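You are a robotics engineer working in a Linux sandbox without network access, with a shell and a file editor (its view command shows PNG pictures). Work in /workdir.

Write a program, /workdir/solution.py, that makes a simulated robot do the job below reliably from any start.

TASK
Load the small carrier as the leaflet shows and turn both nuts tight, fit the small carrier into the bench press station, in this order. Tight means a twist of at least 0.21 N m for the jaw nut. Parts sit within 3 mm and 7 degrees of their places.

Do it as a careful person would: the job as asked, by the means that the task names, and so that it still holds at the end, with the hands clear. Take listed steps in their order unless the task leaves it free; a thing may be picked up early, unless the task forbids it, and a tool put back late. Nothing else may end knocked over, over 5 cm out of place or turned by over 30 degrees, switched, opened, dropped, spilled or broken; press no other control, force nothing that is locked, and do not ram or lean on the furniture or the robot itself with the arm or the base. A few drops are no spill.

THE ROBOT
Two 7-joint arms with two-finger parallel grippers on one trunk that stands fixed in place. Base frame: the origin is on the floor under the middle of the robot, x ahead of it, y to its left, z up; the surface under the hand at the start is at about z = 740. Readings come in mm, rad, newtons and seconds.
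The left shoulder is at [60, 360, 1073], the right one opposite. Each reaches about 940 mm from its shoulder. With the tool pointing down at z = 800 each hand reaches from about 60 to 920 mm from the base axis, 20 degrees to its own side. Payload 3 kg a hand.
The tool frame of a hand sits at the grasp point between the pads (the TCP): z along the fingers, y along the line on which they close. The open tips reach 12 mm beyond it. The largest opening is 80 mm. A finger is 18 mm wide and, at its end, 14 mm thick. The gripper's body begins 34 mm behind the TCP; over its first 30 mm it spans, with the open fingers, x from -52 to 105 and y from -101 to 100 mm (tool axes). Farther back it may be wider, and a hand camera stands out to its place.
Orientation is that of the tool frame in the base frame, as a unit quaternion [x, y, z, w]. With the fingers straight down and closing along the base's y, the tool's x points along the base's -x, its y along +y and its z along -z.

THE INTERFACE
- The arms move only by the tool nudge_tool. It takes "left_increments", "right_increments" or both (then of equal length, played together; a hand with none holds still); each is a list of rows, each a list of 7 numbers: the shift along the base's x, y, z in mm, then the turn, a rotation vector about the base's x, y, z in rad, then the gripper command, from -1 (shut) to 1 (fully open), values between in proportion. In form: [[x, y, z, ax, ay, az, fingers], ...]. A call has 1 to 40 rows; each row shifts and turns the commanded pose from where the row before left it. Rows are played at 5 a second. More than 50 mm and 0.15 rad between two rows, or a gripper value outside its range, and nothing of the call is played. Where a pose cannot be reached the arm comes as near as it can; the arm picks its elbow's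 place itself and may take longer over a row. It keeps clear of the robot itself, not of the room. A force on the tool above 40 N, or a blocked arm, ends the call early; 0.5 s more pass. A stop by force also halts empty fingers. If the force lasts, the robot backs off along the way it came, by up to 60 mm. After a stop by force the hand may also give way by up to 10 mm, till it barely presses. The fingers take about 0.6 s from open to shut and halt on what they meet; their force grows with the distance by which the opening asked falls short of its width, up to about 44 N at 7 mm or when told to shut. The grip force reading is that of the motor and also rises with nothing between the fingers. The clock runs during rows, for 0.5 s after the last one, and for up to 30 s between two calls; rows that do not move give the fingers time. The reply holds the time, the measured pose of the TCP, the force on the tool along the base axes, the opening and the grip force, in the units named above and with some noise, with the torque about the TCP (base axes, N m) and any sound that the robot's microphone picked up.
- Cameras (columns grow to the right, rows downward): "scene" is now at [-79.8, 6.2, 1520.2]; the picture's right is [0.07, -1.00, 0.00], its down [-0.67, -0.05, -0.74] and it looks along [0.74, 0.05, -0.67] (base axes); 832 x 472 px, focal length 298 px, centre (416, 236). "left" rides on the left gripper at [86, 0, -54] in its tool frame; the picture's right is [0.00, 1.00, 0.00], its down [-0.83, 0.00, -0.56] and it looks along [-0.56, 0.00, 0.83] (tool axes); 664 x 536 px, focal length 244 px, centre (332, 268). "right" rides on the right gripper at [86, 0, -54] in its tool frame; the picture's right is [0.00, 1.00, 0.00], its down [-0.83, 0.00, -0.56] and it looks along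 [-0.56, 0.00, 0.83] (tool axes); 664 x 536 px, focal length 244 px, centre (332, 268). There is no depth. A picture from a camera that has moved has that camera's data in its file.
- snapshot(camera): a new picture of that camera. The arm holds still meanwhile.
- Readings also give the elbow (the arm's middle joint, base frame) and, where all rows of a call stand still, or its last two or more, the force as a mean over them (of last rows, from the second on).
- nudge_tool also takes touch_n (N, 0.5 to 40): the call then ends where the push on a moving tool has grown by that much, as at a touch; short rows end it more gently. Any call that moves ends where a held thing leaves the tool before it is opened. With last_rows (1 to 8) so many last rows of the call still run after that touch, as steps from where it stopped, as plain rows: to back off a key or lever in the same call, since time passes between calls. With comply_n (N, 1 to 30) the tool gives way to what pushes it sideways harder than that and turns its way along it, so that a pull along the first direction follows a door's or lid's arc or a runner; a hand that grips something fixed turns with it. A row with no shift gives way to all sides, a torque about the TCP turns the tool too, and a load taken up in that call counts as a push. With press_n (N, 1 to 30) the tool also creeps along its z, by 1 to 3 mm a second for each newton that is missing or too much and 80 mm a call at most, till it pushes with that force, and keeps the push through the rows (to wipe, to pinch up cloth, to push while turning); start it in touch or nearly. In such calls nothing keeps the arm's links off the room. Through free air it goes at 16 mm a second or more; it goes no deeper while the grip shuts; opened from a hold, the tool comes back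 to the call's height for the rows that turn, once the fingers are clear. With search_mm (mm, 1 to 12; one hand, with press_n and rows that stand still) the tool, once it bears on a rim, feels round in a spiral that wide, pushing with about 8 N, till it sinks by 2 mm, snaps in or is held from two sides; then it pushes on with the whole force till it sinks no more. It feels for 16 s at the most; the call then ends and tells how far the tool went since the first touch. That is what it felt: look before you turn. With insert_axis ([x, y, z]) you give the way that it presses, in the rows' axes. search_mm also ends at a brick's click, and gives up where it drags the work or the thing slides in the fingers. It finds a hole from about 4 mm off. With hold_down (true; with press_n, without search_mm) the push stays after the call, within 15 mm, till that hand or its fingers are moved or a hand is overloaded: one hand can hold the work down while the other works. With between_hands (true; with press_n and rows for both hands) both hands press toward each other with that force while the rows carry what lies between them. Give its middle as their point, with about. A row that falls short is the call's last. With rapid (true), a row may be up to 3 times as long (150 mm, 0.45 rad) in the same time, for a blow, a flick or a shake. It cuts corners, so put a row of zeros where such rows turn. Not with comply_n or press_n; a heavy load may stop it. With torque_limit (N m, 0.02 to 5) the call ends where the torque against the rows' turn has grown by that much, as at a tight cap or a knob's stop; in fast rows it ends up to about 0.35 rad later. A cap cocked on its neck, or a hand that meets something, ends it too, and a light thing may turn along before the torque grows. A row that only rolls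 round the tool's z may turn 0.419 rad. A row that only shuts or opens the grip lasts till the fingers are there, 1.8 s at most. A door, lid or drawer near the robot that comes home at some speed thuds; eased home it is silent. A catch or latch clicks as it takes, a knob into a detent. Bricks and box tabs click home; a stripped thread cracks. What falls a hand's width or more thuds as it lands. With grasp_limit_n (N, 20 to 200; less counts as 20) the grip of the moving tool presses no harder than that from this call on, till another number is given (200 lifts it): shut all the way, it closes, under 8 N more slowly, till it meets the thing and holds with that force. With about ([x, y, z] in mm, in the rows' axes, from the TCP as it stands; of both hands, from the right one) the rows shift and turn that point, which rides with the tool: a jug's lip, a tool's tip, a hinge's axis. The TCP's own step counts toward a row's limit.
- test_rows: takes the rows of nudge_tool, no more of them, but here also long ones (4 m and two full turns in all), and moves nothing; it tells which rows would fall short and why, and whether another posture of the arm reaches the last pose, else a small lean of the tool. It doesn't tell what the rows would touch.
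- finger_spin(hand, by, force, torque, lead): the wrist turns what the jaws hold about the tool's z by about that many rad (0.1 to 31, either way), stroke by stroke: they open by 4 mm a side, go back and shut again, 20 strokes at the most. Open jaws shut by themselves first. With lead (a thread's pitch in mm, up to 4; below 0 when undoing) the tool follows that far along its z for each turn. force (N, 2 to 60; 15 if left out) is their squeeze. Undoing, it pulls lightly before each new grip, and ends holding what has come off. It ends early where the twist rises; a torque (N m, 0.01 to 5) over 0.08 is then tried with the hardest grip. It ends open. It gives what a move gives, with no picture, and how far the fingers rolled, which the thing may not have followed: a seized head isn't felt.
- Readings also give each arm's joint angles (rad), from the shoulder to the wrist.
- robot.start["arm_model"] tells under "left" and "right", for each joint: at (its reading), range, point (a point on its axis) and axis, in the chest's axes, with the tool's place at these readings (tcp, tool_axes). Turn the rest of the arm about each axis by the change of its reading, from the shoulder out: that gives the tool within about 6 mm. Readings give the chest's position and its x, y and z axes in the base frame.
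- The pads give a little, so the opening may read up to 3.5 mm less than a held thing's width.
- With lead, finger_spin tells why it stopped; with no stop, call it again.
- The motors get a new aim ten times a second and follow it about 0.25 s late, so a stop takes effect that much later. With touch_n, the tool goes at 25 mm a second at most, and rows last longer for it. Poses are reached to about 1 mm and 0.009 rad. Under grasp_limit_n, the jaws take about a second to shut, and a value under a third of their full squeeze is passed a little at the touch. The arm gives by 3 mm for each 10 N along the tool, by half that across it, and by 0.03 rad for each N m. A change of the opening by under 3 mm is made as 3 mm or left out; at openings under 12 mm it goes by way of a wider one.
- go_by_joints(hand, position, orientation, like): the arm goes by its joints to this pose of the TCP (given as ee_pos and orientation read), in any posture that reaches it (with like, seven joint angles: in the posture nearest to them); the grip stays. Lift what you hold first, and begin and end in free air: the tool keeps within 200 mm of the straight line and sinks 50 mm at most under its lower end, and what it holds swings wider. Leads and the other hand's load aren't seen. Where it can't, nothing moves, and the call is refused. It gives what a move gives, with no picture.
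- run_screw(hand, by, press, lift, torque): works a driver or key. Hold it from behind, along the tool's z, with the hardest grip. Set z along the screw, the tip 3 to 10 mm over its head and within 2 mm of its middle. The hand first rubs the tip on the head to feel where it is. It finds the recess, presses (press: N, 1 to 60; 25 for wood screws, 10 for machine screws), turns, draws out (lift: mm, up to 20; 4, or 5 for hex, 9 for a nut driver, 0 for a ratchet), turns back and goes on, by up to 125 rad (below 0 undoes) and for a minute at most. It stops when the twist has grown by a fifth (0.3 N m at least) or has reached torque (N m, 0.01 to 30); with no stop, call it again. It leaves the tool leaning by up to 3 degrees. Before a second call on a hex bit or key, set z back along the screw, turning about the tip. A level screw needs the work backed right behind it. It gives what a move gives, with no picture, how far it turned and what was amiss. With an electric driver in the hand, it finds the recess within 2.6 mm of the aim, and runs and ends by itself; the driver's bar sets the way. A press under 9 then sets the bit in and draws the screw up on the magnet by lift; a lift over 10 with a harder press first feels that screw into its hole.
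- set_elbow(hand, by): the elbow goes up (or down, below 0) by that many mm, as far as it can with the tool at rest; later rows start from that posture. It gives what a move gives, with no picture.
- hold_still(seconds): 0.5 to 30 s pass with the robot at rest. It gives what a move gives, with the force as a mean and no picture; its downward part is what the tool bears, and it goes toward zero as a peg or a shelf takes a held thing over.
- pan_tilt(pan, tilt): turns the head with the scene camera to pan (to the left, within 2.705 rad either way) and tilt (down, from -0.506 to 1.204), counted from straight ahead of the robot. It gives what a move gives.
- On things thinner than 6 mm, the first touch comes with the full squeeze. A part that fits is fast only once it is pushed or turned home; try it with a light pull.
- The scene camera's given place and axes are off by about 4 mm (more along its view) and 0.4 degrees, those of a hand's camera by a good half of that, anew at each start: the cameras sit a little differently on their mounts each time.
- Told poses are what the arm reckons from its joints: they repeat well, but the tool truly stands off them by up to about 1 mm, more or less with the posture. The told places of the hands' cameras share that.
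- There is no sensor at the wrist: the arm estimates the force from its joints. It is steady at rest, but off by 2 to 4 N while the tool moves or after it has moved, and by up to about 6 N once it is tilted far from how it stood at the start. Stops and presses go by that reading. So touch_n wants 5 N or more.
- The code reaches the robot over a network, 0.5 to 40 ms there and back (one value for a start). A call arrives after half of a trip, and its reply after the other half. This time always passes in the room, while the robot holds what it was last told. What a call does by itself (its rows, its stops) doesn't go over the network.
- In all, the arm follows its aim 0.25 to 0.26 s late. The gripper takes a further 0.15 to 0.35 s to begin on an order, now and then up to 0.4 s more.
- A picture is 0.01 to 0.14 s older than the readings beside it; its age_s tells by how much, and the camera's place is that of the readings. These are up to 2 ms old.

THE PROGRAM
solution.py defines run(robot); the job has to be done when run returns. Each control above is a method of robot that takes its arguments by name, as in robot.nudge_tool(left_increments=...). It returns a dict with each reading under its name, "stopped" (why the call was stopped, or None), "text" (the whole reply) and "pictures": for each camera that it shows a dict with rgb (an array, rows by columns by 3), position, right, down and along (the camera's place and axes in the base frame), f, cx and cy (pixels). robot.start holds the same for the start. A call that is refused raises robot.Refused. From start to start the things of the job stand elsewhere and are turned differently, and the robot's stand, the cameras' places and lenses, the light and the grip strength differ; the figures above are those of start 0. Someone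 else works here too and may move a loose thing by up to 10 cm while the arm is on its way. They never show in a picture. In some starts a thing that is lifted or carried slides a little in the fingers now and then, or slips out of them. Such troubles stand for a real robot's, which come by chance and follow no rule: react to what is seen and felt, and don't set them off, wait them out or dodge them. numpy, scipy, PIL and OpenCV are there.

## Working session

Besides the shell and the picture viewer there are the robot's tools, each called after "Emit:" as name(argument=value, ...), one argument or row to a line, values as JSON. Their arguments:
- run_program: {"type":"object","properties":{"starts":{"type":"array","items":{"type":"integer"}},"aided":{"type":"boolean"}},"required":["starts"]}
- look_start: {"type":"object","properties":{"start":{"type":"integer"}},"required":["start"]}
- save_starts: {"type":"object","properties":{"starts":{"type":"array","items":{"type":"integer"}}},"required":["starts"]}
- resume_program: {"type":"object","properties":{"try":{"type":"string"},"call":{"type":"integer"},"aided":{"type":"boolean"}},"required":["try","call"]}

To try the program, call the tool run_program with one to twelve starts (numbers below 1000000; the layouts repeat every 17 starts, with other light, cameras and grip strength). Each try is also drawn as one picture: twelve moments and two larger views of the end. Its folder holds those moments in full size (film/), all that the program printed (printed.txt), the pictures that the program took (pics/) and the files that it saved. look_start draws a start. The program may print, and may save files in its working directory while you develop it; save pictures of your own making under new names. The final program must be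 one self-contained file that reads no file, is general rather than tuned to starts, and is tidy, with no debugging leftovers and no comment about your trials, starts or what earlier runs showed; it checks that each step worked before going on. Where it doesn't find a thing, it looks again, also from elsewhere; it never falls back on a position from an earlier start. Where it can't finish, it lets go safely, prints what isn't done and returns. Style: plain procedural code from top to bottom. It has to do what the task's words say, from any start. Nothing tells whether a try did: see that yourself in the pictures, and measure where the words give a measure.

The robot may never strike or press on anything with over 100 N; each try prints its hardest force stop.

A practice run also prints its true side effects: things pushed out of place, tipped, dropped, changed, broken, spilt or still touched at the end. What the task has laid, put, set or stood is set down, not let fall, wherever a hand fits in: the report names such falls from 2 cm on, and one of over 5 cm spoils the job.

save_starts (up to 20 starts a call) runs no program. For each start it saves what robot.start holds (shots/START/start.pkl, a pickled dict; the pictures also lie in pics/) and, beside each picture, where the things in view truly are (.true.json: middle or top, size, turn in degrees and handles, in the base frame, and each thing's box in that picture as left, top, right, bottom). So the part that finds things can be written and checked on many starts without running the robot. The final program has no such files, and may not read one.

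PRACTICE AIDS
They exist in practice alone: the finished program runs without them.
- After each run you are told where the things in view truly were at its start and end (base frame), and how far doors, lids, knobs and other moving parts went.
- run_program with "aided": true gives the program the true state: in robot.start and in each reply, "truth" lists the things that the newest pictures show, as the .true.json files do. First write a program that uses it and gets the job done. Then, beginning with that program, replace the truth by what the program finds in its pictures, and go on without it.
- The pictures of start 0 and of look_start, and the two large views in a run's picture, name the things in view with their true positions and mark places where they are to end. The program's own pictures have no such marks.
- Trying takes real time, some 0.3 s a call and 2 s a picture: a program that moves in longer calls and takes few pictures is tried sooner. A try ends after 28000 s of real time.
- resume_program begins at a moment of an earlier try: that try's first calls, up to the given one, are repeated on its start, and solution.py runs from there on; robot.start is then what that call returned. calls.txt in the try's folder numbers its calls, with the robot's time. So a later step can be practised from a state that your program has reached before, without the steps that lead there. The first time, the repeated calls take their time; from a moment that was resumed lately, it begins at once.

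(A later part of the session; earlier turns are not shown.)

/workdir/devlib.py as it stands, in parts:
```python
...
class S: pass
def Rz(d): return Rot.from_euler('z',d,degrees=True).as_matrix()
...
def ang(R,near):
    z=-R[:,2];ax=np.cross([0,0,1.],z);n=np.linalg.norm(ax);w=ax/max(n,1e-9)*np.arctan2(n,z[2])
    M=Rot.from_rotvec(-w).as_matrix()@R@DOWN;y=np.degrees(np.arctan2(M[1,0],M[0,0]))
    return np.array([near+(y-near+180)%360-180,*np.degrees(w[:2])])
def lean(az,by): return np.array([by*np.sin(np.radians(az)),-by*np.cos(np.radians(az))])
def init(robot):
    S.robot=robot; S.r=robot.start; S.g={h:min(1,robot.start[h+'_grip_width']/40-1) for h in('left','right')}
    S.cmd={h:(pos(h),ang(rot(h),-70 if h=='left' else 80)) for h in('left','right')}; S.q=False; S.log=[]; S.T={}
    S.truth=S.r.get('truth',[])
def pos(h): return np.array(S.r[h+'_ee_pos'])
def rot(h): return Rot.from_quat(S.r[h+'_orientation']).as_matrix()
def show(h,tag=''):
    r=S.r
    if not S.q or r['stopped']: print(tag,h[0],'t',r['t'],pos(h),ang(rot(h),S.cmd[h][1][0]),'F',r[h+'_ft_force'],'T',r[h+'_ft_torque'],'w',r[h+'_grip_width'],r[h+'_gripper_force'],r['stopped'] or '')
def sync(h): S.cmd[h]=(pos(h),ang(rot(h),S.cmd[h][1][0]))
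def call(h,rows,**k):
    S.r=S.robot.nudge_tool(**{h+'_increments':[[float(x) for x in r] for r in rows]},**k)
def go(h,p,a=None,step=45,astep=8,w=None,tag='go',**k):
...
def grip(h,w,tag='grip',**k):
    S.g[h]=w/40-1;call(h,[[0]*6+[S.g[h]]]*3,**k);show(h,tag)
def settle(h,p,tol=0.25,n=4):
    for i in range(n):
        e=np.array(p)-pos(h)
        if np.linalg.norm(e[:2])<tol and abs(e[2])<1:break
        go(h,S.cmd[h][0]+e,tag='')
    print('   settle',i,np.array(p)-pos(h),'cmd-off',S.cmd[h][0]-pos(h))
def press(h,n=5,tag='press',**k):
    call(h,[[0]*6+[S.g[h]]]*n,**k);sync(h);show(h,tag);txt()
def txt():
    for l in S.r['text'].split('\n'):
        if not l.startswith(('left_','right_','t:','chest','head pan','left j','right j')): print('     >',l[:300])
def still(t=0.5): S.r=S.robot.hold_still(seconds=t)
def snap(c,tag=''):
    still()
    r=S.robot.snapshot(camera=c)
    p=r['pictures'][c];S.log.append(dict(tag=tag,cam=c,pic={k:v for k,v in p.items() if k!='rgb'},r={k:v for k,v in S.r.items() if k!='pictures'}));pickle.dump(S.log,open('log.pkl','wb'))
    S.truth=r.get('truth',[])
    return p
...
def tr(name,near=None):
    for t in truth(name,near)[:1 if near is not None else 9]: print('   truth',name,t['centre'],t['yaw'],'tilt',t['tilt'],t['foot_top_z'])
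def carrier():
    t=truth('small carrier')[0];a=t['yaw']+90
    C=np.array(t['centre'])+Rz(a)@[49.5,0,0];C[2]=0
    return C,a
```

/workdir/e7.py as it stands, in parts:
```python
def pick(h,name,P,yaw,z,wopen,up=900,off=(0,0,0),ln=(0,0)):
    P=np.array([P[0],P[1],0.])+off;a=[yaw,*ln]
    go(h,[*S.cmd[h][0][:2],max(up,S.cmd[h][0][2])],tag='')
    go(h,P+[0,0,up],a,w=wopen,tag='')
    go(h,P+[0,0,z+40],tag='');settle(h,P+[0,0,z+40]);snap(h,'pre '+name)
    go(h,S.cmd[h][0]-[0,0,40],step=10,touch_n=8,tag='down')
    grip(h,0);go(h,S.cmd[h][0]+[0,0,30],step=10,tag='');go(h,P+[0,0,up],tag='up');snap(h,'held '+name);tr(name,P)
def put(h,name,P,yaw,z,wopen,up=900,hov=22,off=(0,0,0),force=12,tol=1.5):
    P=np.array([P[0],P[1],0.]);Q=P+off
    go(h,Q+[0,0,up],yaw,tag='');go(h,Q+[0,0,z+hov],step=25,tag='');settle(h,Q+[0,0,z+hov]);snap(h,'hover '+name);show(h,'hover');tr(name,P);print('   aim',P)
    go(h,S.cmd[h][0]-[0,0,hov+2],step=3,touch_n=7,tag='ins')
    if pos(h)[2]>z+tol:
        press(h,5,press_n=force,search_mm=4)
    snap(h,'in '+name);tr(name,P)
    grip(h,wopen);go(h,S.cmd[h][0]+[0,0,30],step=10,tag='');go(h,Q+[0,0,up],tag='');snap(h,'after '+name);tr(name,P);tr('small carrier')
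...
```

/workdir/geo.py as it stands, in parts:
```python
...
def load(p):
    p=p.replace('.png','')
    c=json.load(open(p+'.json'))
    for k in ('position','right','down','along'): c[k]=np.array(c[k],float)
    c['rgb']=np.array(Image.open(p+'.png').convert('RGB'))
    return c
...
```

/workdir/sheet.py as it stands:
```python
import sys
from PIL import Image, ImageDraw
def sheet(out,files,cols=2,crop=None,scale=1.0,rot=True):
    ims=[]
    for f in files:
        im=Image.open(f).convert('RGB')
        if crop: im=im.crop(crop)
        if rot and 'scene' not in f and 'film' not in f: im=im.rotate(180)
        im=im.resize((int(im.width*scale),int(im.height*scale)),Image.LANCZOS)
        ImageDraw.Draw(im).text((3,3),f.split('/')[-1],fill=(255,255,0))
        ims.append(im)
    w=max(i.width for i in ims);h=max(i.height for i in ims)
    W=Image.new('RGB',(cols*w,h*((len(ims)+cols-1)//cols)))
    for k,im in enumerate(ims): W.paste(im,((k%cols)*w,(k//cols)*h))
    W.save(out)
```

```bash
cd /workdir && cut -c1-200 runs/010_start1/printed.txt | sed -E 's/ T \[[^]]*\]//; s/stopped in row ([0-9]+).*/STOP\1/' | head -90 | grep -v -e '^up' -e 'small carrier'; cat > t.py <<'EOF'
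from vis0 import *
import pickle
L=pickle.load(open('runs/010_start1/log.pkl','rb'))
for l in L[::3]:
    r=l['r'];c=l['pic'];h=l['cam']
    R=Rot.from_quat(r[h+'_orientation']).as_matrix()
    print(l['tag'],R.T@(np.array(c['position'])-r[h+'_ee_pos']),R.T@c['along'])
EOF
python t.py
```

```text
grip l t 7.1 [614.9 120.8 763.1] [ 1.03 -0.    0.11] F [0.5, 0.2, 2.0] w 28.0 34.2 
grip l t 13.1 [552.9  99.2 763.1] [-0.23 -0.   -0.11] F [-0.9, -0.3, 0.9] w 60.0 0.1 
[640.5 100.    0. ] 0.0
   settle 3 [-0.1  0.   0.1] cmd-off [ 0.  -1.1  0.4]
down l t 25.8 [651.9 482.9 768.2] [-14.82  -0.11   0.01] F [0.0, -2.0, 0.0] w 30.0 0.0 
grip l t 27.3 [651.9 482.9 768.4] [-14.82  -0.11   0.01] F [0.0, -1.7, 0.4] w 11.0 34.6 
   truth carrier dowel [652.0, 484.0, 889.0] -105.0 tilt 1 [876.0, 902.0]
   settle 0 [-0.2 -0.1  0. ] cmd-off [-0.2 -0.1  0. ]
hover l t 35.3 [640.7 132.4 784.1] [-69.48  -0.19   0.13] F [1.1, 0.5, 0.0] w 11.0 33.2 
   truth carrier dowel [641.0, 133.0, 773.0] -159.0 tilt 1 [760.0, 786.0]
   aim [640.5 132.    0. ]
ins l t 37.0 [641.  132.1 775. ] [-69.48  -0.19   0.13] F [0.2, 0.5, 1.0] w 11.0 34.3 STOP6
press l t 54.7 [640.9 131.7 767.1] [-70.05  -0.03   0.16] F [-3.0, -4.5, 9.0] w 10.9 34.2 
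     > the left tool went since the first touch: [0.2, -0.3, -0.1]
   truth carrier dowel [641.0, 132.0, 756.0] -160.0 tilt 0 [743.0, 769.0]
grip l t 57.9 [640.9 131.7 767.1] [-70.05  -0.03   0.16] F [-0.3, -1.5, 0.8] w 23.9 0.1 
   truth carrier dowel [641.0, 132.0, 756.0] -160.0 tilt 0 [743.0, 769.0]
   settle 3 [0.3 0.6 0.2] cmd-off [ 0.  -1.3  3.9]
down l t 71.2 [639.5 440.3 768.2] [-14.93   0.01   0.11] F [-0.3, -0.7, 2.2] w 29.9 0.0 
grip l t 72.7 [639.5 440.3 768.3] [-14.93   0.    -0.  ] F [0.4, -0.7, 2.2] w 11.0 33.9 
   truth carrier dowel [641.0, 442.0, 885.0] -105.0 tilt 1 [872.0, 898.0]
   settle 3 [ 0.   0.5 -0.2] cmd-off [ 0.7 -1.8  3.6]
hover l t 84.5 [640.5  67.6 784.1] [70.46  0.   -0.  ] F [-0.7, -1.3, -0.8] w 11.0 33.8 
   truth carrier dowel [641.0, 70.0, 773.0] -19.0 tilt 0 [760.0, 786.0]
   aim [640.5  68.    0. ]
ins l t 86.3 [640.7  67.4 767.4] [70.46  0.   -0.  ] F [-0.9, -1.0, 3.5] w 11.0 33.9 
   truth carrier dowel [641.0, 70.0, 756.0] -19.0 tilt 0 [743.0, 769.0]
grip l t 88.9 [640.4  67.5 766.5] [70.46  0.   -0.  ] F [-0.8, -0.5, 1.5] w 24.0 0.0 
   truth carrier dowel [641.0, 69.0, 756.0] -19.0 tilt 0 [743.0, 769.0]
   settle 2 [ 0.16 -0.06  0.4 ] cmd-off [-0.01 -2.69  4.1 ]
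down l t 103.7 [776.  304.8 767.1] [-104.7     0.14   -0.18] F [1.9, 1.0, 0.6] w 72.4 0.1 
grip l t 105.2 [775.8 304.9 766.6] [-104.7     0.14   -0.18] F [0.6, 0.3, 1.3] w 51.1 33.6 
   truth nylon pad [777.0, 312.0, 888.0] -105.0 tilt 0 [884.0, 892.0]
   settle 1 [ 0.2 -0.1  0.1] cmd-off [-0.4 -2.6  3.9]
hover l t 113.7 [640.2  95.9 789.4] [-89.84   0.    -0.  ] F [1.1, -0.9, -0.2] w 51.1 34.1 
   truth nylon pad [640.0, 100.0, 781.0] -90.0 tilt 0 [777.0, 785.0]
   aim [640.5 100.    0. ]
ins l t 115.9 [640.3  95.6 771.5] [-89.84   0.    -0.  ] F [2.2, 0.5, 1.3] w 51.1 33.4 STOP7
   truth nylon pad [640.0, 100.0, 763.0] -90.0 tilt 0 [759.0, 767.0]
grip l t 118.5 [640.3  95.6 771.5] [-89.84   0.    -0.  ] F [2.2, 0.0, 1.4] w 60.1 0.0 
   truth nylon pad [641.0, 101.0, 756.0] -90.0 tilt 0 [752.0, 760.0]
   settle 3 [-0.3 -0.3  0.2] cmd-off [-0.2 -0.6 -0.1]
down l t 131.7 [703.2 443.9 786.4] [-104.63   -0.18   -0.14] F [-0.6, -1.6, 0.2] w 24.1 0.1 
grip l t 133.4 [703.3 443.8 786.7] [-104.63   -0.18   -0.14] F [-1.1, -0.9, 0.8] w 4.6 33.9 
   truth side plate [703.0, 444.0, 880.0] -105.0 tilt 1 [857.0, 903.0]
   settle 1 [0.1 0.  0.5] cmd-off [0.6 0.2 1. ]
hover l t 141.8 [683.9 100.  808.6] [-90.    -0.16  -0.  ] F [-0.1, -0.5, -0.6] w 4.6 34.1 
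   truth side plate [684.0, 100.0, 789.0] -90.0 tilt 0 [766.0, 812.0]
   aim [684. 100.   0.]
ins l t 143.4 [684.4 100.6 800.2] [-89.92  -0.16  -0.  ] F [1.5, 0.3, 1.7] w 4.6 34.1 STOP5
press l t 161.5 [684.7 100.3 785.4] [-90.32  -0.16  -0.32] F [-1.9, -1.6, 8.7] w 4.6 34.1 
     > the left tool went since the first touch: [0.1, -0.4, -0.3]
   truth side plate [685.0, 101.0, 766.0] -90.0 tilt 0 [743.0, 789.0]
grip l t 164.9 [684.6 100.3 785.4] [-90.4   -0.08  -0.24] F [0.1, -1.4, 1.4] w 15.5 0.0 
   truth side plate [685.0, 101.0, 766.0] -90.0 tilt 0 [743.0, 789.0]
   settle 2 [-0.2  0.1  0.5] cmd-off [-0.2 -1.2  3.4]
down l t 177.6 [678.  347.4 787.3] [-104.54    0.02    0.16] F [0.8, -1.9, 1.5] w 23.5 0.1 
grip l t 179.3 [678.2 347.4 786.9] [-104.54    0.02    0.16] F [0.6, -1.6, 1.2] w 4.6 33.7 
   truth side plate [678.0, 348.0, 876.0] -104.0 tilt 0 [853.0, 899.0]
   settle 3 [ 0.2  0.2 -0.3] cmd-off [-0.4 -0.6  3.6]
hover l t 190.2 [596.8  99.8 809.2] [-89.6    0.32   0.16] F [1.5, -0.4, -0.1] w 4.6 34.1 
   truth side plate [597.0, 100.0, 789.0] -90.0 tilt 0 [766.0, 812.0]
   aim [597. 100.   0.]
ins l t 192.7 [596.7 100.3 786.1] [-89.6    0.32   0.16] F [1.5, 0.7, 0.5] w 4.6 34.2 STOP8
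   truth side plate [597.0, 100.0, 766.0] -90.0 tilt 0 [743.0, 789.0]
grip l t 195.2 [596.7 100.3 786.1] [-89.6    0.32   0.16] F [1.1, 0.4, 0.5] w 15.5 0.1 
   truth side plate [597.0, 100.0, 766.0] -90.0 tilt 0 [743.0, 789.0]
   settle 3 [ 0.5 -0.2 -0.6] cmd-off [ 0.9 -0.7 -0.1]
down l t 208.8 [807.6 428.3 804.1] [-104.79   -0.02   -0.16] F [-0.8, -1.5, 1.7] w 66.1 0.1 
grip l t 210.3 [807.8 427.9 804.2] [-104.79    0.     -0.  ] F [-3.0, -3.0, 2.5] w 45.8 33.8 
   truth finned head [807.0, 430.0, 896.0] -105.0 tilt 0 [869.0, 924.0]
   settle 1 [ 0.  -0.1  0.4] cmd-off [0.3 0.  0.2]
hover l t 219.1 [640.5 100.1 827.7] [-90.16  -0.08   0.24] F [1.6, 0.4, -6.2] w 45.8 34.4 
   truth finned head [640.0, 100.0, 804.0] -90.0 tilt 0 [777.0, 832.0]
   aim [640.5 100.    0. ]
ins l t 221.5 [640.7 100.2 810.1] [-90.16  -0.16   0.  ] F [0.2, -1.8, -4.9] w 45.8 33.9 STOP7
   truth finned head [640.0, 100.0, 787.0] -90.0 tilt 0 [760.0, 814.0]
grip l t 223.9 [640.1 100.2 810.2] [-90.16  -0.16   0.  ] F [1.3, -1.8, 1.8] w 59.9 0.0 
 [ 85.59   0.16 -54.37] [-0.56  0.    0.83]
hover carrier dowel [ 85.9   0.2 -54.6] [-0.56 -0.    0.83]
pre carrier dowel [ 85.61   0.06 -54.73] [-0.56  0.    0.83]
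in carrier dowel [ 85.5    0.22 -54.8 ] [-0.56  0.    0.83]
held nylon pad [ 85.92   0.28 -54.53] [-0.56 -0.    0.83]
after nylon pad [ 85.6    0.24 -55.  ] [-0.56 -0.    0.83]
hover side plate [ 85.65   0.3  -54.44] [-0.56  0.    0.83]
pre side plate [ 85.82   0.21 -54.73] [-0.56  0.    0.83]
in side plate [ 86.01   0.25 -54.51] [-0.56 -0.    0.83]
held finned head [ 85.86  -0.17 -54.67] [-0.56  0.    0.83]
after finned head [ 85.65  -0.04 -54.64] [-0.56  0.    0.83]
```

```bash
cd /workdir && tail -3 runs/010_start1/calls.txt && python - <<'EOF'
s=open('e7.py').read()
s=s[:s.index('def run')]
s=s.replace("""        press(h,5,press_n=force,search_mm=4)
""","""        press(h,15,press_n=force)
    if pos(h)[2]>z+tol and search:
        press(h,5,press_n=force,search_mm=4)
    if keep: return
""").replace("tol=1.5)","tol=1.5,search=True,keep=False)")
s=s.replace("    P=np.array([P[0],P[1],0.])+off;a","    sync(h);P=np.array([P[0],P[1],0.])+off;a")
open('lib2.py','w').write(s)
EOF
cat > e8.py <<'EOF'
def run(robot):
    init(robot);h='right'
    snap('scene');T0=S.truth
    get=lambda n:[t for t in T0 if t['name']==n]
    C,a=carrier();print(C,a)
    at=lambda x,y:C+Rz(a)@[x,y,0]
    t=get('clamp jaw')[0]
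    pick(h,'clamp jaw',t['centre'],t['yaw']+180,770.5,56,up=900)
    put(h,'clamp jaw',at(0,0),a+90,826.5,50,hov=32)
    for t,y in zip(get('jaw nut'),(66,-66)):
        pick(h,'jaw nut',t['centre'],t['yaw']+180,773,50,up=900)
        put(h,'jaw nut',at(0,y),a+90,839,50,hov=22,search=False,keep=True,force=5)
        snap(h,'nut on');tr('jaw nut',at(0,y))
        for i in range(4):
            S.r=robot.finger_spin(hand=h,by=31,force=15,torque=0.3,lead=1.25);sync(h);show(h,'spin');txt();S.g[h]=S.r[h+'_grip_width']/40-1
            snap(h,'spun');tr('jaw nut',at(0,y));tr('small carrier')
            if S.r['stopped'] or pos(h)[2]<840:break
        grip(h,50);go(h,S.cmd[h][0]+[0,0,60])
EOF
cat devlib.py lib2.py e8.py > solution.py
```

```text
181 227.0 s hold_still
182 227.1 s snapshot
183 229.2 s nudge_tool
```

Emit:
resume_program(
  try="010_start1",
  call=183,
  aided=true,
)

```text
start 1: the program ran to its end; ended at 667 s after 112 calls; force stops 0; side effects: none; picture: runs/011_start1/film.png
truly, at the start (base frame, mm): small carrier middle [653.0, 122.0, 789.0], turned -89.0 degrees; carrier dowel middle [652.0, 483.0, 757.0], turned -105.0 degrees; side plate middle [703.0, 444.0, 767.0], turned -105.0 degrees; carrier dowel middle [640.0, 440.0, 757.0], turned -105.0 degrees; side plate middle [678.0, 347.0, 767.0], turned -105.0 degrees; nylon pad middle [777.0, 309.0, 758.0], turned -105.0 degrees; finned head middle [808.0, 429.0, 781.0], turned -105.0 degrees; clamp jaw middle [769.0, -145.0, 763.0], turned -107.0 degrees; short guide middle [667.0, -44.0, 764.0], turned -107.0 degrees; guide drift middle [641.0, -128.0, 761.0], turned -107.0 degrees; short guide middle [654.0, -86.0, 764.0], turned -107.0 degrees; guide drift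 middle [628.0, -170.0, 761.0], turned -107.0 degrees; jaw nut middle [717.0, -87.0, 765.0], turned -107.0 degrees; jaw nut middle [693.0, -163.0, 765.0], turned -107.0 degrees; bench press station top [910.0, 90.0, 770.0], turned -90.0 degrees; jaw board middle [710.0, -127.0, 752.0], turned -107.0 degrees
truly, at the end (base frame, mm): small carrier middle [590.0, 100.0, 789.0], turned -89.0 degrees; carrier dowel middle [639.0, 132.0, 756.0], turned -159.0 degrees; side plate middle [683.0, 101.0, 766.0], turned -89.0 degrees; carrier dowel middle [640.0, 68.0, 756.0], turned -18.0 degrees; side plate middle [596.0, 100.0, 766.0], turned -89.0 degrees; nylon pad middle [639.0, 100.0, 756.0], turned -89.0 degrees; finned head middle [639.0, 100.0, 787.0], turned -89.0 degrees; clamp jaw middle [639.0, 101.0, 823.0], turned -89.0 degrees; short guide middle [667.0, -44.0, 764.0], turned -107.0 degrees; guide drift middle [641.0, -128.0, 761.0], turned -107.0 degrees; short guide middle [654.0, -86.0, 764.0], turned -107.0 degrees; guide drift middle [628.0, -170.0, 761.0], turned -107.0 degrees; jaw nut middle [638.0, 167.0, 829.0], turned -47.0 degrees; jaw nut middle [640.0, 36.0, 842.0], turned 68.0 degrees; bench press station top [910.0, 90.0, 770.0], turned -90.0 degrees; jaw board middle [710.0, -127.0, 752.0], turned -107.0 degrees
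, -0.04, -0.06] w 29.2 33.1 
up r t 503.2 [ 693.  -163.   900.4] [73.17 -0.16  0.02] F [-1.3, -0.2, -0.2] T [0.1, -0.16, -0.08] w 29.2 34.4 
   truth jaw nut [693.0, -163.0, 894.0] -107.0 tilt 0 [886.0, 901.0]
   settle 3 [ 0.2 -0.4  0. ] cmd-off [ 0.5 -0.6 -0.5]
hover r t 510.7 [640.3  35.4 860.9] [90.08 -0.08 -0.24] F [-0.8, 0.4, 0.5] T [0.16, -0.11, -0.01] w 29.2 34.1 
   truth jaw nut [640.0, 35.0, 854.0] -90.0 tilt 0 [846.0, 862.0]
   aim [640.5  35.    0. ]
ins r t 512.6 [640.9  34.9 849.3] [90.08 -0.08 -0.24] F [-0.4, 1.2, -0.3] T [-0.03, 0.05, -0.14] w 29.2 34.9 stopped in row 7 (right hand): the force on the tool changed by as much as was asked; the commanded pose now lies on the row's line, as far along as the tool got
press r t 516.2 [641.   35.6 849. ] [90.08 -0.16 -0.32] F [-1.6, 0.7, 4.9] T [-0.07, 0.07, -0.15] w 29.2 34.5 
   truth jaw nut [641.0, 35.0, 842.0] -91.0 tilt 3 [834.0, 851.0]
spin r t 583.3 [639.9  35.4 859.1] [269.6    0.24   0.4 ] F [-0.3, -0.1, -0.9] T [0.13, -0.02, -0.08] w 46.0 0.0 
     > fingers rolled: 18.85
     > strokes: 7
   truth jaw nut [640.0, 36.0, 842.0] -93.0 tilt 6 [833.0, 851.0]
   truth small carrier [590.0, 100.0, 789.0] -89.0 tilt 0 [740.0, 838.0]
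spin r t 655.3 [640.7  34.8 862.2] [269.35   0.49   0.32] F [0.0, -0.3, -1.0] T [0.23, 0.01, -0.03] w 45.4 0.0 
     > fingers rolled: 15.708
     > strokes: 6
   truth jaw nut [641.0, 35.0, 842.0] 73.0 tilt 6 [833.0, 852.0]
   truth small carrier [590.0, 100.0, 789.0] -89.0 tilt 0 [740.0, 838.0]
spin r t 660.2 [640.7  34.4 863.2] [269.35   0.41   0.08] F [0.8, -0.6, -0.3] T [0.13, 0.05, -0.06] w 0.0 9.8 the jaws are shut, and hold nothing
     > fingers rolled: 0.0
     > strokes: 0
     > stopped: the jaws are shut, and hold nothing
   truth jaw nut [640.0, 36.0, 842.0] 68.0 tilt 6 [833.0, 852.0]
   truth small carrier [590.0, 100.0, 789.0] -89.0 tilt 0 [740.0, 838.0]
spin r t 663.2 [640.7  34.4 863.2] [269.35   0.49   0.16] F [0.8, -0.5, -0.4] T [0.16, 0.02, -0.08] w 0.0 10.1 the jaws are shut, and hold nothing
     > fingers rolled: 0.0
     > strokes: 0
     > stopped: the jaws are shut, and hold nothing
   truth jaw nut [640.0, 36.0, 842.0] 68.0 tilt 6 [833.0, 852.0]
   truth small carrier [590.0, 100.0, 789.0] -89.0 tilt 0 [740.0, 838.0]
grip r t 666.0 [640.7  34.5 863.2] [269.51   0.41   0.08] F [0.6, -0.3, -0.9] T [0.13, 0.02, -0.06] w 49.8 0.1 
go r t 667.0 [640.9  34.4 922.7] [269.35   0.49   0.16] F [-0.2, -0.2, 0.2] T [0.13, -0.02, -0.08] w 49.8 0.0
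```

```bash
cd /workdir && cut -c1-260 runs/011_start1/printed.txt | sed -E 's/stopped in row ([0-9]+).*/STOP\1/' | head -48 | grep -v -e '^up'; python - <<'EOF'
import pickle,glob
L=pickle.load(open('runs/011_start1/log.pkl','rb'))
F=sorted(f for f in glob.glob('runs/011_start1/pics/*.png'))
print([f.split('/')[-1] for f in F]);print([l['tag'] for l in L])
EOF
```

```text
[640.5 101.    0. ] 0.0
   settle 3 [ 0.1 -0.5  0.9] cmd-off [-0.1 -0.2  0.6]
down r t 240.6 [ 769.3 -144.6  770.2] [73.01  0.16 -0.02] F [-0.1, 0.9, 1.0] T [-0.01, 0.04, -0.03] w 56.0 0.1 
grip r t 242.1 [ 768.7 -144.6  770.7] [73.01  0.16 -0.02] F [3.0, 0.9, 2.7] T [0.18, -0.06, -0.05] w 35.9 34.0 
   truth clamp jaw [769.0, -146.0, 892.0] -107.0 tilt 0 [887.0, 897.0]
   settle 3 [ 0.2 -0.7  0.7] cmd-off [0.  0.2 0.5]
hover r t 252.2 [640.4 101.6 858. ] [90.16  0.32  0.  ] F [0.7, 0.3, -1.3] T [0.07, 0.1, -0.04] w 35.9 33.8 
   truth clamp jaw [640.0, 101.0, 851.0] -90.0 tilt 0 [845.0, 856.0]
   aim [640.5 101.    0. ]
ins r t 255.2 [640.8 101.8 826.5] [90.16  0.16  0.  ] F [-0.4, 0.4, 3.5] T [-0.16, -0.01, 0.1] w 35.9 34.1 
   truth clamp jaw [641.0, 101.0, 819.0] -90.0 tilt 0 [814.0, 824.0]
grip r t 258.2 [640.7 101.7 826.5] [90.16  0.16  0.  ] F [0.0, 1.0, 0.9] T [-0.05, -0.04, 0.13] w 49.9 0.1 
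   truth clamp jaw [641.0, 101.0, 819.0] -90.0 tilt 0 [814.0, 824.0]
   truth small carrier [591.0, 101.0, 789.0] -90.0 tilt 0 [740.0, 838.0]
   settle 3 [ 0.7 -0.2  0.3] cmd-off [ 0.3 -1.  -0.1]
down r t 270.8 [716.7 -87.2 772.2] [72.75 -0.25 -0.04] F [0.0, -0.3, 0.0] T [0.17, -0.01, 0.07] w 49.9 0.1 
grip r t 272.4 [716.9 -87.3 772.1] [72.75 -0.25 -0.04] F [-0.1, -0.7, 0.3] T [0.19, -0.08, 0.05] w 29.2 34.1 
   truth jaw nut [717.0, -86.0, 894.0] -107.0 tilt 0 [886.0, 901.0]
   settle 3 [-0.3 -0.4  0.4] cmd-off [ 0.  -1.1  0. ]
hover r t 282.3 [640.7 167.4 860.4] [89.68 -0.24 -0.08] F [-0.2, 2.0, 0.7] T [-0.05, -0.11, -0.04] w 29.2 33.7 
   truth jaw nut [641.0, 168.0, 854.0] -91.0 tilt 0 [846.0, 861.0]
   aim [640.5 167.    0. ]
ins r t 284.2 [640.6 166.7 845.3] [89.68 -0.24 -0.08] F [0.4, -0.1, 0.2] T [0.16, -0.03, -0.04] w 29.2 34.0 STOP7
press r t 287.8 [640.6 166.7 845.2] [89.68 -0.08 -0.08] F [-1.5, -1.7, 5.3] T [0.15, 0.02, -0.05] w 29.2 34.1 
   truth jaw nut [641.0, 167.0, 839.0] -91.0 tilt 0 [831.0, 846.0]
spin r t 354.2 [639.2 166.8 842.8] [-60.93   0.49   0.38] F [0.4, 0.9, 0.0] T [0.02, 0.12, -0.08] w 45.5 0.0 
     > fingers rolled: 18.326
     > strokes: 7
   truth jaw nut [639.0, 167.0, 835.0] -60.0 tilt 0 [828.0, 843.0]
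   truth small carrier [590.0, 100.0, 789.0] -89.0 tilt 0 [740.0, 838.0]
spin r t 419.1 [638.5 166.6 840.4] [-61.44   0.88   0.14] F [-0.4, 1.6, 0.4] T [-0.07, 0.0, 0.04] w 45.4 0.1 
     > fingers rolled: 15.708
     > strokes: 6
   truth jaw nut [638.0, 167.0, 832.0] 123.0 tilt 0 [825.0, 840.0]
   truth small carrier [590.0, 100.0, 789.0] -89.0 tilt 0 [740.0, 838.0]
spin r t 484.2 [638.6 167.2 836.9] [-61.75   0.75  -0.31] F [0.3, 0.0, -0.3] T [0.13, -0.04, -0.06] w 45.6 0.1 
     > fingers rolled: 15.708
     > strokes: 6
   truth jaw nut [638.0, 167.0, 829.0] -47.0 tilt 0 [822.0, 837.0]
   truth small carrier [590.0, 100.0, 789.0] -89.0 tilt 0 [740.0, 838.0]
grip r t 486.8 [638.6 167.2 836.9] [-61.75   0.75  -0.31] F [0.2, 0.0, -0.3] T [0.11, -0.05, -0.06] w 49.6 0.0 
go r t 487.8 [638.2 166.8 896.4] [-61.75   0.75  -0.31] F [0.2, 0.1, 0.2] T [0.15, -0.03, -0.15] w 49.6 0.0 
   settle 3 [0.  0.7 0.4] cmd-off [ 0.   0.5 -0.4]
down r t 499.4 [ 693.2 -163.4  772.5] [73.17 -0.09 -0.07] F [0.2, 0.2, 0.2] T [0.04, -0.05, -0.06] w 49.6 0.0 
grip r t 501.0 [ 693.1 -163.3  772.3] [73.17 -0.09 -0.07] F [0.0, 0.2, 0.2] T [0.02, -0.04, -0.06] w 29.2 33.1 
['213_scene.png', '222_right.png', '229_right.png', '237_right.png', '241_right.png', '246_right.png', '255_right.png', '262_right.png', '270_right.png', '275_right.png', '279_right.png', '283_right.png', '287_right.png', '298_right.png', '304_right.png', '313_right.png', '317_right.png', '321_right.png', '325_right.png', '328_right.png', '331_right.png']
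['', 'pre clamp jaw', 'held clamp jaw', 'hover clamp jaw', 'in clamp jaw', 'after clamp jaw', 'pre jaw nut', 'held jaw nut', 'hover jaw nut', 'nut on', 'spun', 'spun', 'spun', 'pre jaw nut', 'held jaw nut', 'hover jaw nut', 'nut on', 'spun', 'spun', 'spun', 'spun']
```

```bash
cd /workdir && python -c "
from sheet import *
D='runs/011_start1/pics/'
sheet('pics/a.png',[D+n+'_right.png' for n in '237 246 270 275 287 313 317 321 331'.split()],3,crop=(150,150,514,460),scale=1.1)
import pickle
L=pickle.load(open('runs/011_start1/log.pkl','rb'))
print(L[-2]['r'].keys());print(L[10]['r']['text'])
"
```

```text
dict_keys(['stopped', 'text', 't', 'left_ee_pos', 'left_orientation', 'left_ft_force', 'left_mean force', 'left_ft_torque', 'left_grip_width', 'left_gripper_force', 'left_joint angles', 'left_elbow', 'right_ee_pos', 'right_orientation', 'right_ft_force', 'right_mean force', 'right_ft_torque', 'right_grip_width', 'right_gripper_force', 'right_joint angles', 'right_elbow', 'chest position', 'chest axes', 'head pan, tilt', 'truth'])
t: 355.3
left_ee_pos: [549.6, 399.4, 1000.3]
left_orientation: [0.258, 0.966, -0.001, 0.003]
left_ft_force: [1.1, -1.1, 1.3]
left_mean force: [1.11, -1.06, 1.44]
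left_ft_torque: [0.13, 0.23, -0.01]
left_grip_width: 59.9
left_gripper_force: 0.2
left_joint angles: [-0.244, -0.08, 0.162, 2.36, 0.021, 0.857, -0.618]
left_elbow: [117.0, 361.1, 1394.1]
right_ee_pos: [639.2, 166.8, 842.9]
right_orientation: [0.507, 0.862, 0.002, -0.005]
right_ft_force: [0.5, 0.8, 0.0]
right_mean force: [0.43, 0.85, -0.01]
right_ft_torque: [0.02, 0.1, -0.09]
right_grip_width: 45.5
right_gripper_force: 0.1
right_joint angles: [0.81, 1.068, -0.133, 0.988, 0.143, 1.093, 1.744]
right_elbow: [286.1, -137.8, 1153.9]
chest position: [-0.0, -0.1, 1073.0]
chest axes: [[1.0, 0.0, 0.0], [0.0, 1.0, 0.0], [0.0, 0.0, 1.0]]
head pan, tilt: [0.211, 0.759]
```

View /workdir/pics/a.png

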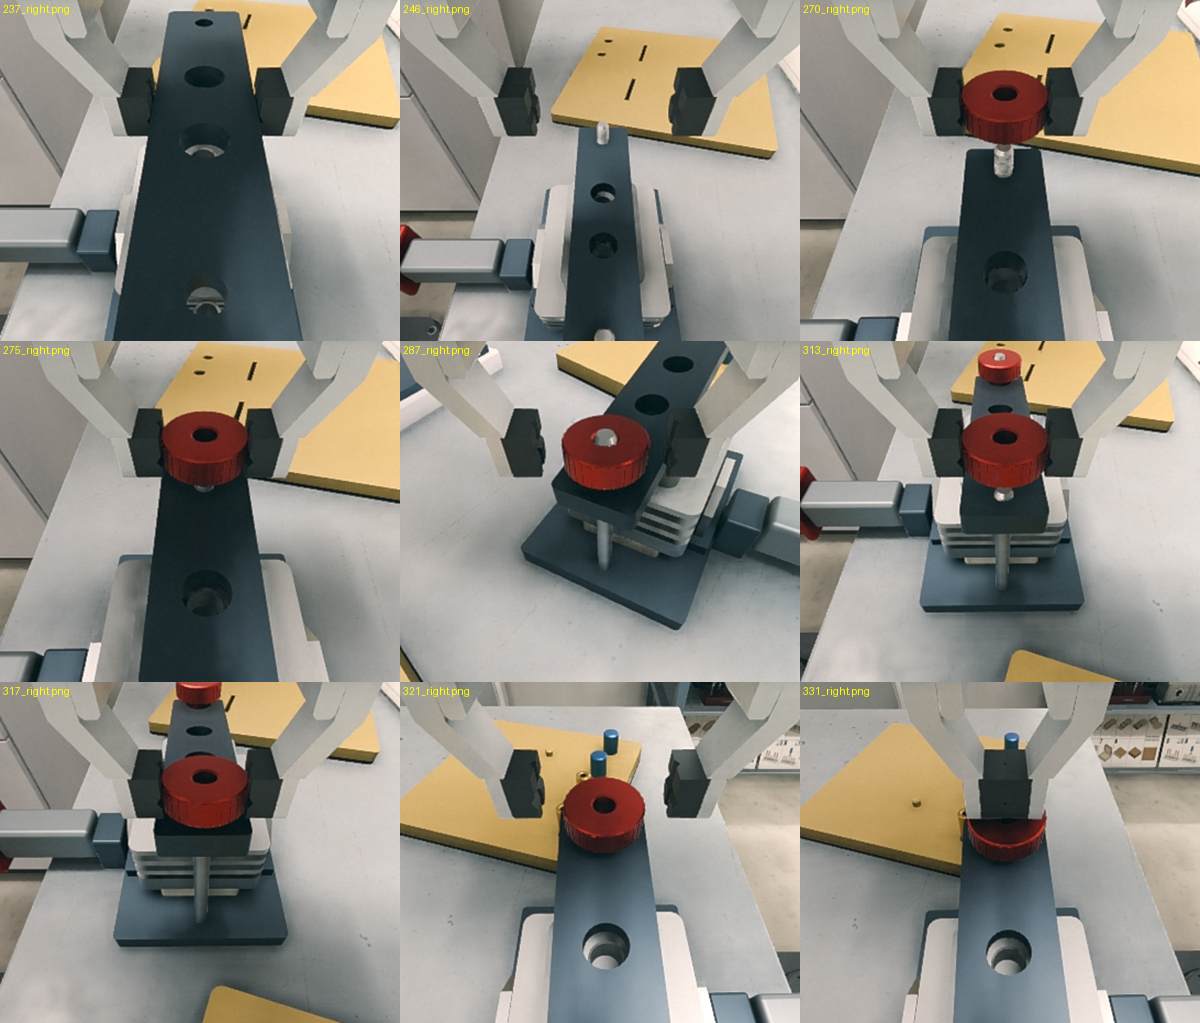

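```bash
cd /workdir && sed -n '226,246p' runs/011_start1/calls.txt; cat > e9.py <<'EOF'
def spin(h,by,**k):
    S.r=S.robot.finger_spin(hand=h,by=by,**k)
    j=S.r[h+'_joint angles'];near=np.degrees(j[0]+j[2]-j[6])
    S.cmd[h]=(pos(h),ang(rot(h),near));show(h,'spin %.0f'%near);txt();S.g[h]=S.r[h+'_grip_width']/40-1
    return S.r.get('fingers rolled',0)
def run(robot):
    init(robot);h='right'
    snap('scene');T0=S.truth
    get=lambda n:[t for t in T0 if t['name']==n]
    C,a=carrier();print(C,a)
    at=lambda x,y:C+Rz(a)@[x,y,0]
    S.g[h]=-1
    tr('jaw nut');show(h)
    left=33.5
    while left>0.2:
        left-=spin(h,min(left,31),force=15,torque=0.06,lead=1.25)
    snap(h,'spun');tr('jaw nut');tr('clamp jaw');tr('small carrier')
    grip(h,50);go(h,S.cmd[h][0]+[0,0,60])
    t=min(get('jaw nut'),key=lambda t:t['centre'][1]);y=-66
    pick(h,'jaw nut',t['centre'],t['yaw']+180,773,50,up=900)
    C,a=carrier();print(C,a)
    put(h,'jaw nut',at(0,y),a+90,839,50,hov=22,search=False,keep=True,force=5)
    for i in range(4):
        spin(h,31,force=15,torque=0.3,lead=1.25)
        snap(h,'spun');tr('jaw nut');tr('clamp jaw');tr('small carrier')
        if S.r['stopped'] or S.r is None:break
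EOF
grep -n finger_spin runs/011_start1/calls.txt | head -2; cat devlib.py lib2.py e9.py > solution.py
```

```text
226 270.8 s nudge_tool
227 272.4 s nudge_tool
228 273.5 s nudge_tool
229 274.6 s nudge_tool
230 275.6 s hold_still
231 275.7 s snapshot
232 277.4 s nudge_tool
233 278.4 s nudge_tool
234 279.1 s nudge_tool
235 279.8 s nudge_tool
236 280.5 s nudge_tool
237 281.3 s nudge_tool
238 282.3 s hold_still
239 282.3 s snapshot
240 284.2 s nudge_tool
241 287.8 s nudge_tool
242 288.8 s hold_still
243 288.8 s snapshot
244 354.2 s finger_spin
245 355.3 s hold_still
246 355.3 s snapshot
244:244 354.2 s finger_spin
247:247 419.1 s finger_spin
```

Emit:
resume_program(
  try="011_start1",
  call=242,
  aided=true,
)

```text
start 1: the program ran to its end; ended at 783 s after 42 calls; force stops 0; side effects: none; picture: runs/012_start1/film.png
truly, at the start (base frame, mm): small carrier middle [653.0, 122.0, 789.0], turned -89.0 degrees; carrier dowel middle [652.0, 483.0, 757.0], turned -105.0 degrees; side plate middle [703.0, 444.0, 767.0], turned -105.0 degrees; carrier dowel middle [640.0, 440.0, 757.0], turned -105.0 degrees; side plate middle [678.0, 347.0, 767.0], turned -105.0 degrees; nylon pad middle [777.0, 309.0, 758.0], turned -105.0 degrees; finned head middle [808.0, 429.0, 781.0], turned -105.0 degrees; clamp jaw middle [769.0, -145.0, 763.0], turned -107.0 degrees; short guide middle [667.0, -44.0, 764.0], turned -107.0 degrees; guide drift middle [641.0, -128.0, 761.0], turned -107.0 degrees; short guide middle [654.0, -86.0, 764.0], turned -107.0 degrees; guide drift middle [628.0, -170.0, 761.0], turned -107.0 degrees; jaw nut middle [717.0, -87.0, 765.0], turned -107.0 degrees; jaw nut middle [693.0, -163.0, 765.0], turned -107.0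 degrees; bench press station top [910.0, 90.0, 770.0], turned -90.0 degrees; jaw board middle [710.0, -127.0, 752.0], turned -107.0 degrees
truly, at the end (base frame, mm): small carrier middle [591.0, 102.0, 789.0], turned -91.0 degrees; side plate middle [684.0, 101.0, 766.0], turned -91.0 degrees; side plate middle [597.0, 101.0, 766.0], turned -90.0 degrees; nylon pad middle [641.0, 101.0, 756.0], turned -91.0 degrees; finned head middle [640.0, 101.0, 787.0], turned -91.0 degrees; clamp jaw middle [641.0, 101.0, 819.0], turned -91.0 degrees; short guide middle [667.0, -44.0, 764.0], turned -107.0 degrees; guide drift middle [641.0, -128.0, 761.0], turned -107.0 degrees; short guide middle [654.0, -86.0, 764.0], turned -107.0 degrees; guide drift middle [628.0, -170.0, 761.0], turned -107.0 degrees; jaw nut middle [641.0, 167.0, 832.0], turned 154.0 degrees; jaw nut middle [640.0, 35.0, 831.0], turned 156.0 degrees; bench press station top [910.0, 90.0, 770.0], turned -90.0 degrees; jaw board middle [710.0, -127.0, 752.0], turned -107.0 degrees; head board middle [734.0, 384.0, 747.0], turned -105.0 degrees
 1.2, 0.8] T [-0.08, 0.09, -0.06] w 29.2 34.5 
   truth jaw nut [640.0, 36.0, 853.0] -91.0 tilt 1 [845.0, 861.0]
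   aim [640.5  36.    0. ]
ins r t 595.4 [640.4  35.6 846.6] [90.   -0.08 -0.08] F [0.4, 0.3, 1.0] T [0.04, 0.11, -0.14] w 29.2 34.2 stopped in row 7 (right hand): the force on the tool changed by as much as was asked; the commanded pose now lies on the row's line, as far along as the tool got
press r t 598.9 [640.5  35.6 846.6] [90.   -0.08 -0.08] F [-0.8, -2.4, 4.8] T [0.04, 0.11, -0.14] w 29.2 34.0 
spin -86 r t 664.9 [640.4  34.4 844.4] [-91.3    0.01   0.81] F [0.6, -0.6, -0.9] T [0.17, 0.0, -0.05] w 45.4 0.0 
     > fingers rolled: 18.85
     > strokes: 7
   truth jaw nut [641.0, 168.0, 832.0] 153.0 tilt 0 [825.0, 840.0]
   truth jaw nut [640.0, 36.0, 835.0] -92.0 tilt 0 [828.0, 843.0]
   truth clamp jaw [641.0, 102.0, 819.0] -91.0 tilt 0 [814.0, 824.0]
   truth small carrier [591.0, 102.0, 789.0] -90.0 tilt 0 [740.0, 838.0]
spin -78 r t 730.4 [640.4  35.3 841.1] [-82.3   -0.02   0.32] F [0.4, 1.2, 0.6] T [-0.01, 0.11, -0.06] w 45.4 0.1 
     > fingers rolled: 15.533
     > strokes: 6
   truth jaw nut [641.0, 168.0, 832.0] 153.0 tilt 0 [825.0, 840.0]
   truth jaw nut [640.0, 36.0, 832.0] 100.0 tilt 0 [825.0, 840.0]
   truth clamp jaw [641.0, 102.0, 819.0] -91.0 tilt 0 [814.0, 824.0]
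   truth small carrier [591.0, 102.0, 789.0] -90.0 tilt 0 [740.0, 838.0]
spin 22 r t 769.0 [640.1  35.6 840.4] [24.49 -0.23  0.54] F [1.3, 0.6, -0.2] T [0.09, 0.16, -0.03] w 45.7 0.1 the twist at the wrist rose to the torque asked for
     > fingers rolled: 4.992
     > strokes: 4
     > stopped: the twist at the wrist rose to the torque asked for
   truth jaw nut [641.0, 167.0, 832.0] 154.0 tilt 0 [825.0, 840.0]
   truth jaw nut [640.0, 35.0, 831.0] 159.0 tilt 0 [824.0, 839.0]
   truth clamp jaw [641.0, 102.0, 819.0] -91.0 tilt 1 [813.0, 825.0]
   truth small carrier [591.0, 102.0, 789.0] -90.0 tilt 0 [740.0, 838.0]
spin 18 r t 782.1 [639.7  35.4 840.3] [20.39 -0.1   0.56] F [0.5, -0.8, -0.7] T [0.17, -0.03, -0.15] w 44.6 0.1 the twist at the wrist rose to the torque asked for
     > fingers rolled: 0.035
     > strokes: 2
     > stopped: the twist at the wrist rose to the torque asked for
   truth jaw nut [641.0, 167.0, 832.0] 154.0 tilt 0 [825.0, 840.0]
   truth jaw nut [640.0, 35.0, 831.0] 156.0 tilt 0 [824.0, 839.0]
   truth clamp jaw [641.0, 101.0, 819.0] -91.0 tilt 1 [813.0, 825.0]
   truth small carrier [591.0, 102.0, 789.0] -91.0 tilt 0 [740.0, 838.0]
```

```bash
cd /workdir; cut -c1-260 runs/012_start1/printed.txt | sed -E 's/stopped in row ([0-9]+).*/STOP\1/' | head -24 | grep -v -e '^up'
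```

```text
[640.5 101.    0. ] 0.0
   truth jaw nut [641.0, 167.0, 839.0] -91.0 tilt 0 [831.0, 846.0]
   truth jaw nut [693.0, -163.0, 765.0] -107.0 tilt 0 [758.0, 773.0]
 r t 289.8 [640.6 166.8 845.2] [89.68 -0.08 -0.08] F [-1.4, -1.8, 5.3] T [0.13, 0.04, -0.03] w 29.2 34.0 
spin 2 r t 351.7 [640.8 167.1 843.8] [2.06 0.11 0.46] F [0.8, 1.1, 0.2] T [-0.06, 0.14, 0.03] w 45.5 0.1 
     > fingers rolled: 6.772
     > strokes: 10
spin -68 r t 419.6 [640.9 167.2 842.5] [-67.16   0.19  -0.13] F [0.0, 0.3, 0.3] T [0.06, -0.09, -0.13] w 45.5 0.0 
     > fingers rolled: 10.647
     > strokes: 9
spin 53 r t 491.8 [641.3 168.  841.2] [52.31 -0.05  0.36] F [0.0, -0.9, -1.0] T [0.19, 0.07, -0.02] w 45.4 0.0 
     > fingers rolled: 7.365
     > strokes: 9
spin 177 r t 564.4 [641.3 167.8 840. ] [174.5   -0.45   0.14] F [-1.4, -0.3, 0.9] T [0.17, -0.22, -0.09] w 45.4 0.0 
     > fingers rolled: 7.313
     > strokes: 10
spin 95 r t 572.2 [641.1 167.6 839.8] [93.97 -0.66  0.3 ] F [0.3, 0.8, 0.5] T [0.03, 0.0, -0.1] w 45.4 0.1 
     > fingers rolled: 1.396
     > strokes: 2
   truth jaw nut [641.0, 168.0, 832.0] 154.0 tilt 0 [825.0, 840.0]
   truth jaw nut [693.0, -163.0, 765.0] -107.0 tilt 0 [758.0, 773.0]
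   truth clamp jaw [641.0, 102.0, 819.0] -90.0 tilt 0 [814.0, 824.0]
   truth small carrier [591.0, 102.0, 789.0] -90.0 tilt 0 [740.0, 838.0]
grip r t 574.8 [641.1 167.6 839.7] [93.97 -0.66  0.3 ] F [0.3, 0.7, 0.4] T [0.02, -0.01, -0.1] w 50.3 0.0 
```

```bash
cd /workdir && for d in runs/00[6-9]_start1 runs/006_start12 runs/007_start14 runs/01*; do echo $d $(stat -c %y $d/solution.py | cut -c12-19) $(stat -c %y $d/film.png | cut -c12-19) $(tail -1 $d/calls.txt); done; ls -la --time-style=full-iso runs/012_start1/pics | awk '{print substr($7,1,8),$9}' | grep png;  ls -la --time-style=full-iso runs/010_start1/pics | awk '{print substr($7,1,8),$9}' | grep png | sed -n '1p;4p;10p;20p;30p'
```

```text
runs/006_start1 12:33:33 00:00:00 64 73.7 s nudge_tool
runs/007_start1 12:37:41 00:00:00 44 54.4 s snapshot
runs/008_start1 12:43:51 00:00:00 23 29.2 s snapshot
runs/009_start1 12:44:51 00:00:00 30 35.4 s snapshot
runs/006_start12 12:33:32 00:00:00 64 73.0 s nudge_tool
runs/007_start14 12:37:40 00:00:00 44 53.4 s snapshot
runs/010_start1 12:45:43 00:00:00 183 229.2 s nudge_tool
runs/011_start1 12:49:50 00:00:00 295 667.0 s nudge_tool
runs/012_start1 13:04:19 00:00:00 284 783.2 s snapshot
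00:00:00 278_scene.png
00:00:00 289_right.png
00:00:00 298_right.png
00:00:00 304_right.png
00:00:00 308_right.png
00:00:00 315_right.png
00:00:00 319_right.png
00:00:00 323_right.png
00:00:00 326_right.png
00:00:00 000_left.png
00:00:00 013_left.png
00:00:00 057_left.png
00:00:00 123_left.png
00:00:00 188_left.png
```

```bash
cd /workdir && cat > e10.py <<'EOF'
def twist(h,by,lim,rate=3):
    n=int(np.ceil(abs(by)/rate));p,a=S.cmd[h];still();t0=np.array(S.r[h+'_ft_torque']);y0=ang(rot(h),a[0])[0]
    call(h,[[0,0,0,0,0,-np.radians(by/n),S.g[h]]]*n,torque_limit=lim)
    st=S.r['stopped'];t1=np.array(S.r[h+'_ft_torque']);S.cmd[h]=(p,ang(rot(h),a[0]-by/2));still()
    print('twist',lim,'turned',y0-S.cmd[h][1][0],t0,t1,np.array(S.r[h+'_ft_torque']),S.r[h+'_ft_force'],(st or '')[:60]);txt()
def run(robot):
    init(robot);h='right'
    j=S.r[h+'_joint angles'];S.cmd[h]=(pos(h),ang(rot(h),np.degrees(j[0]+j[2]-j[6])))
    snap('scene');T0=S.truth
    get=lambda n:[t for t in T0 if t['name']==n]
    C,a=carrier();print(C,a)
    at=lambda x,y:C+Rz(a)@[x,y,0]
    S.q=True
    for y in(66,-66,66):
        go(h,[*pos(h)[:2],865],w=46);go(h,at(0,y)+[0,0,865],100);go(h,at(0,y)+[0,0,839]);settle(h,at(0,y)+[0,0,839]);grip(h,0)
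        snap(h);tr('jaw nut',at(0,y));twist(h,40,0.35,1.5);snap(h);tr('jaw nut',at(0,y));tr('small carrier');tr('clamp jaw')
        grip(h,46)
    go(h,[*pos(h)[:2],900])
    C,a=carrier()
    for t,y in zip(get('short guide'),(18,-18)):
        pick(h,'short guide',t['centre'],t['yaw']+180,787,30,up=920)
        put(h,'short guide',at(0,y),a+90,838,24,hov=36,up=920,search=False,force=8);show(h,'x')
    for t,y in zip(get('guide drift'),(18,-18)):
        pick(h,'guide drift',t['centre'],t['yaw']+180,776,34,up=920)
        put(h,'guide drift',at(0,y),a+90,850,28,hov=36,up=920,search=False,force=6)
    go(h,[500,-330,1000],30)
    S.q=False;h='left'
    snap('scene');C,a=carrier();G=at(-88,0);A=[a,*lean(a,25)]
    go(h,G+[-30,0,900],A,w=56);go(h,G+[-20,0,806]);snap(h);go(h,G+[0,0,763],step=10,touch_n=8)
    grip(h,0);snap(h)
    go(h,G+[0,0,783],step=4);snap(h);tr('small carrier');still(2);snap(h);tr('small carrier');show(h)
    go(h,G+[0,0,808],step=4);snap(h);tr('small carrier');show(h)
EOF
cat devlib.py lib2.py e10.py > solution.py
```

```text
(no output)
```

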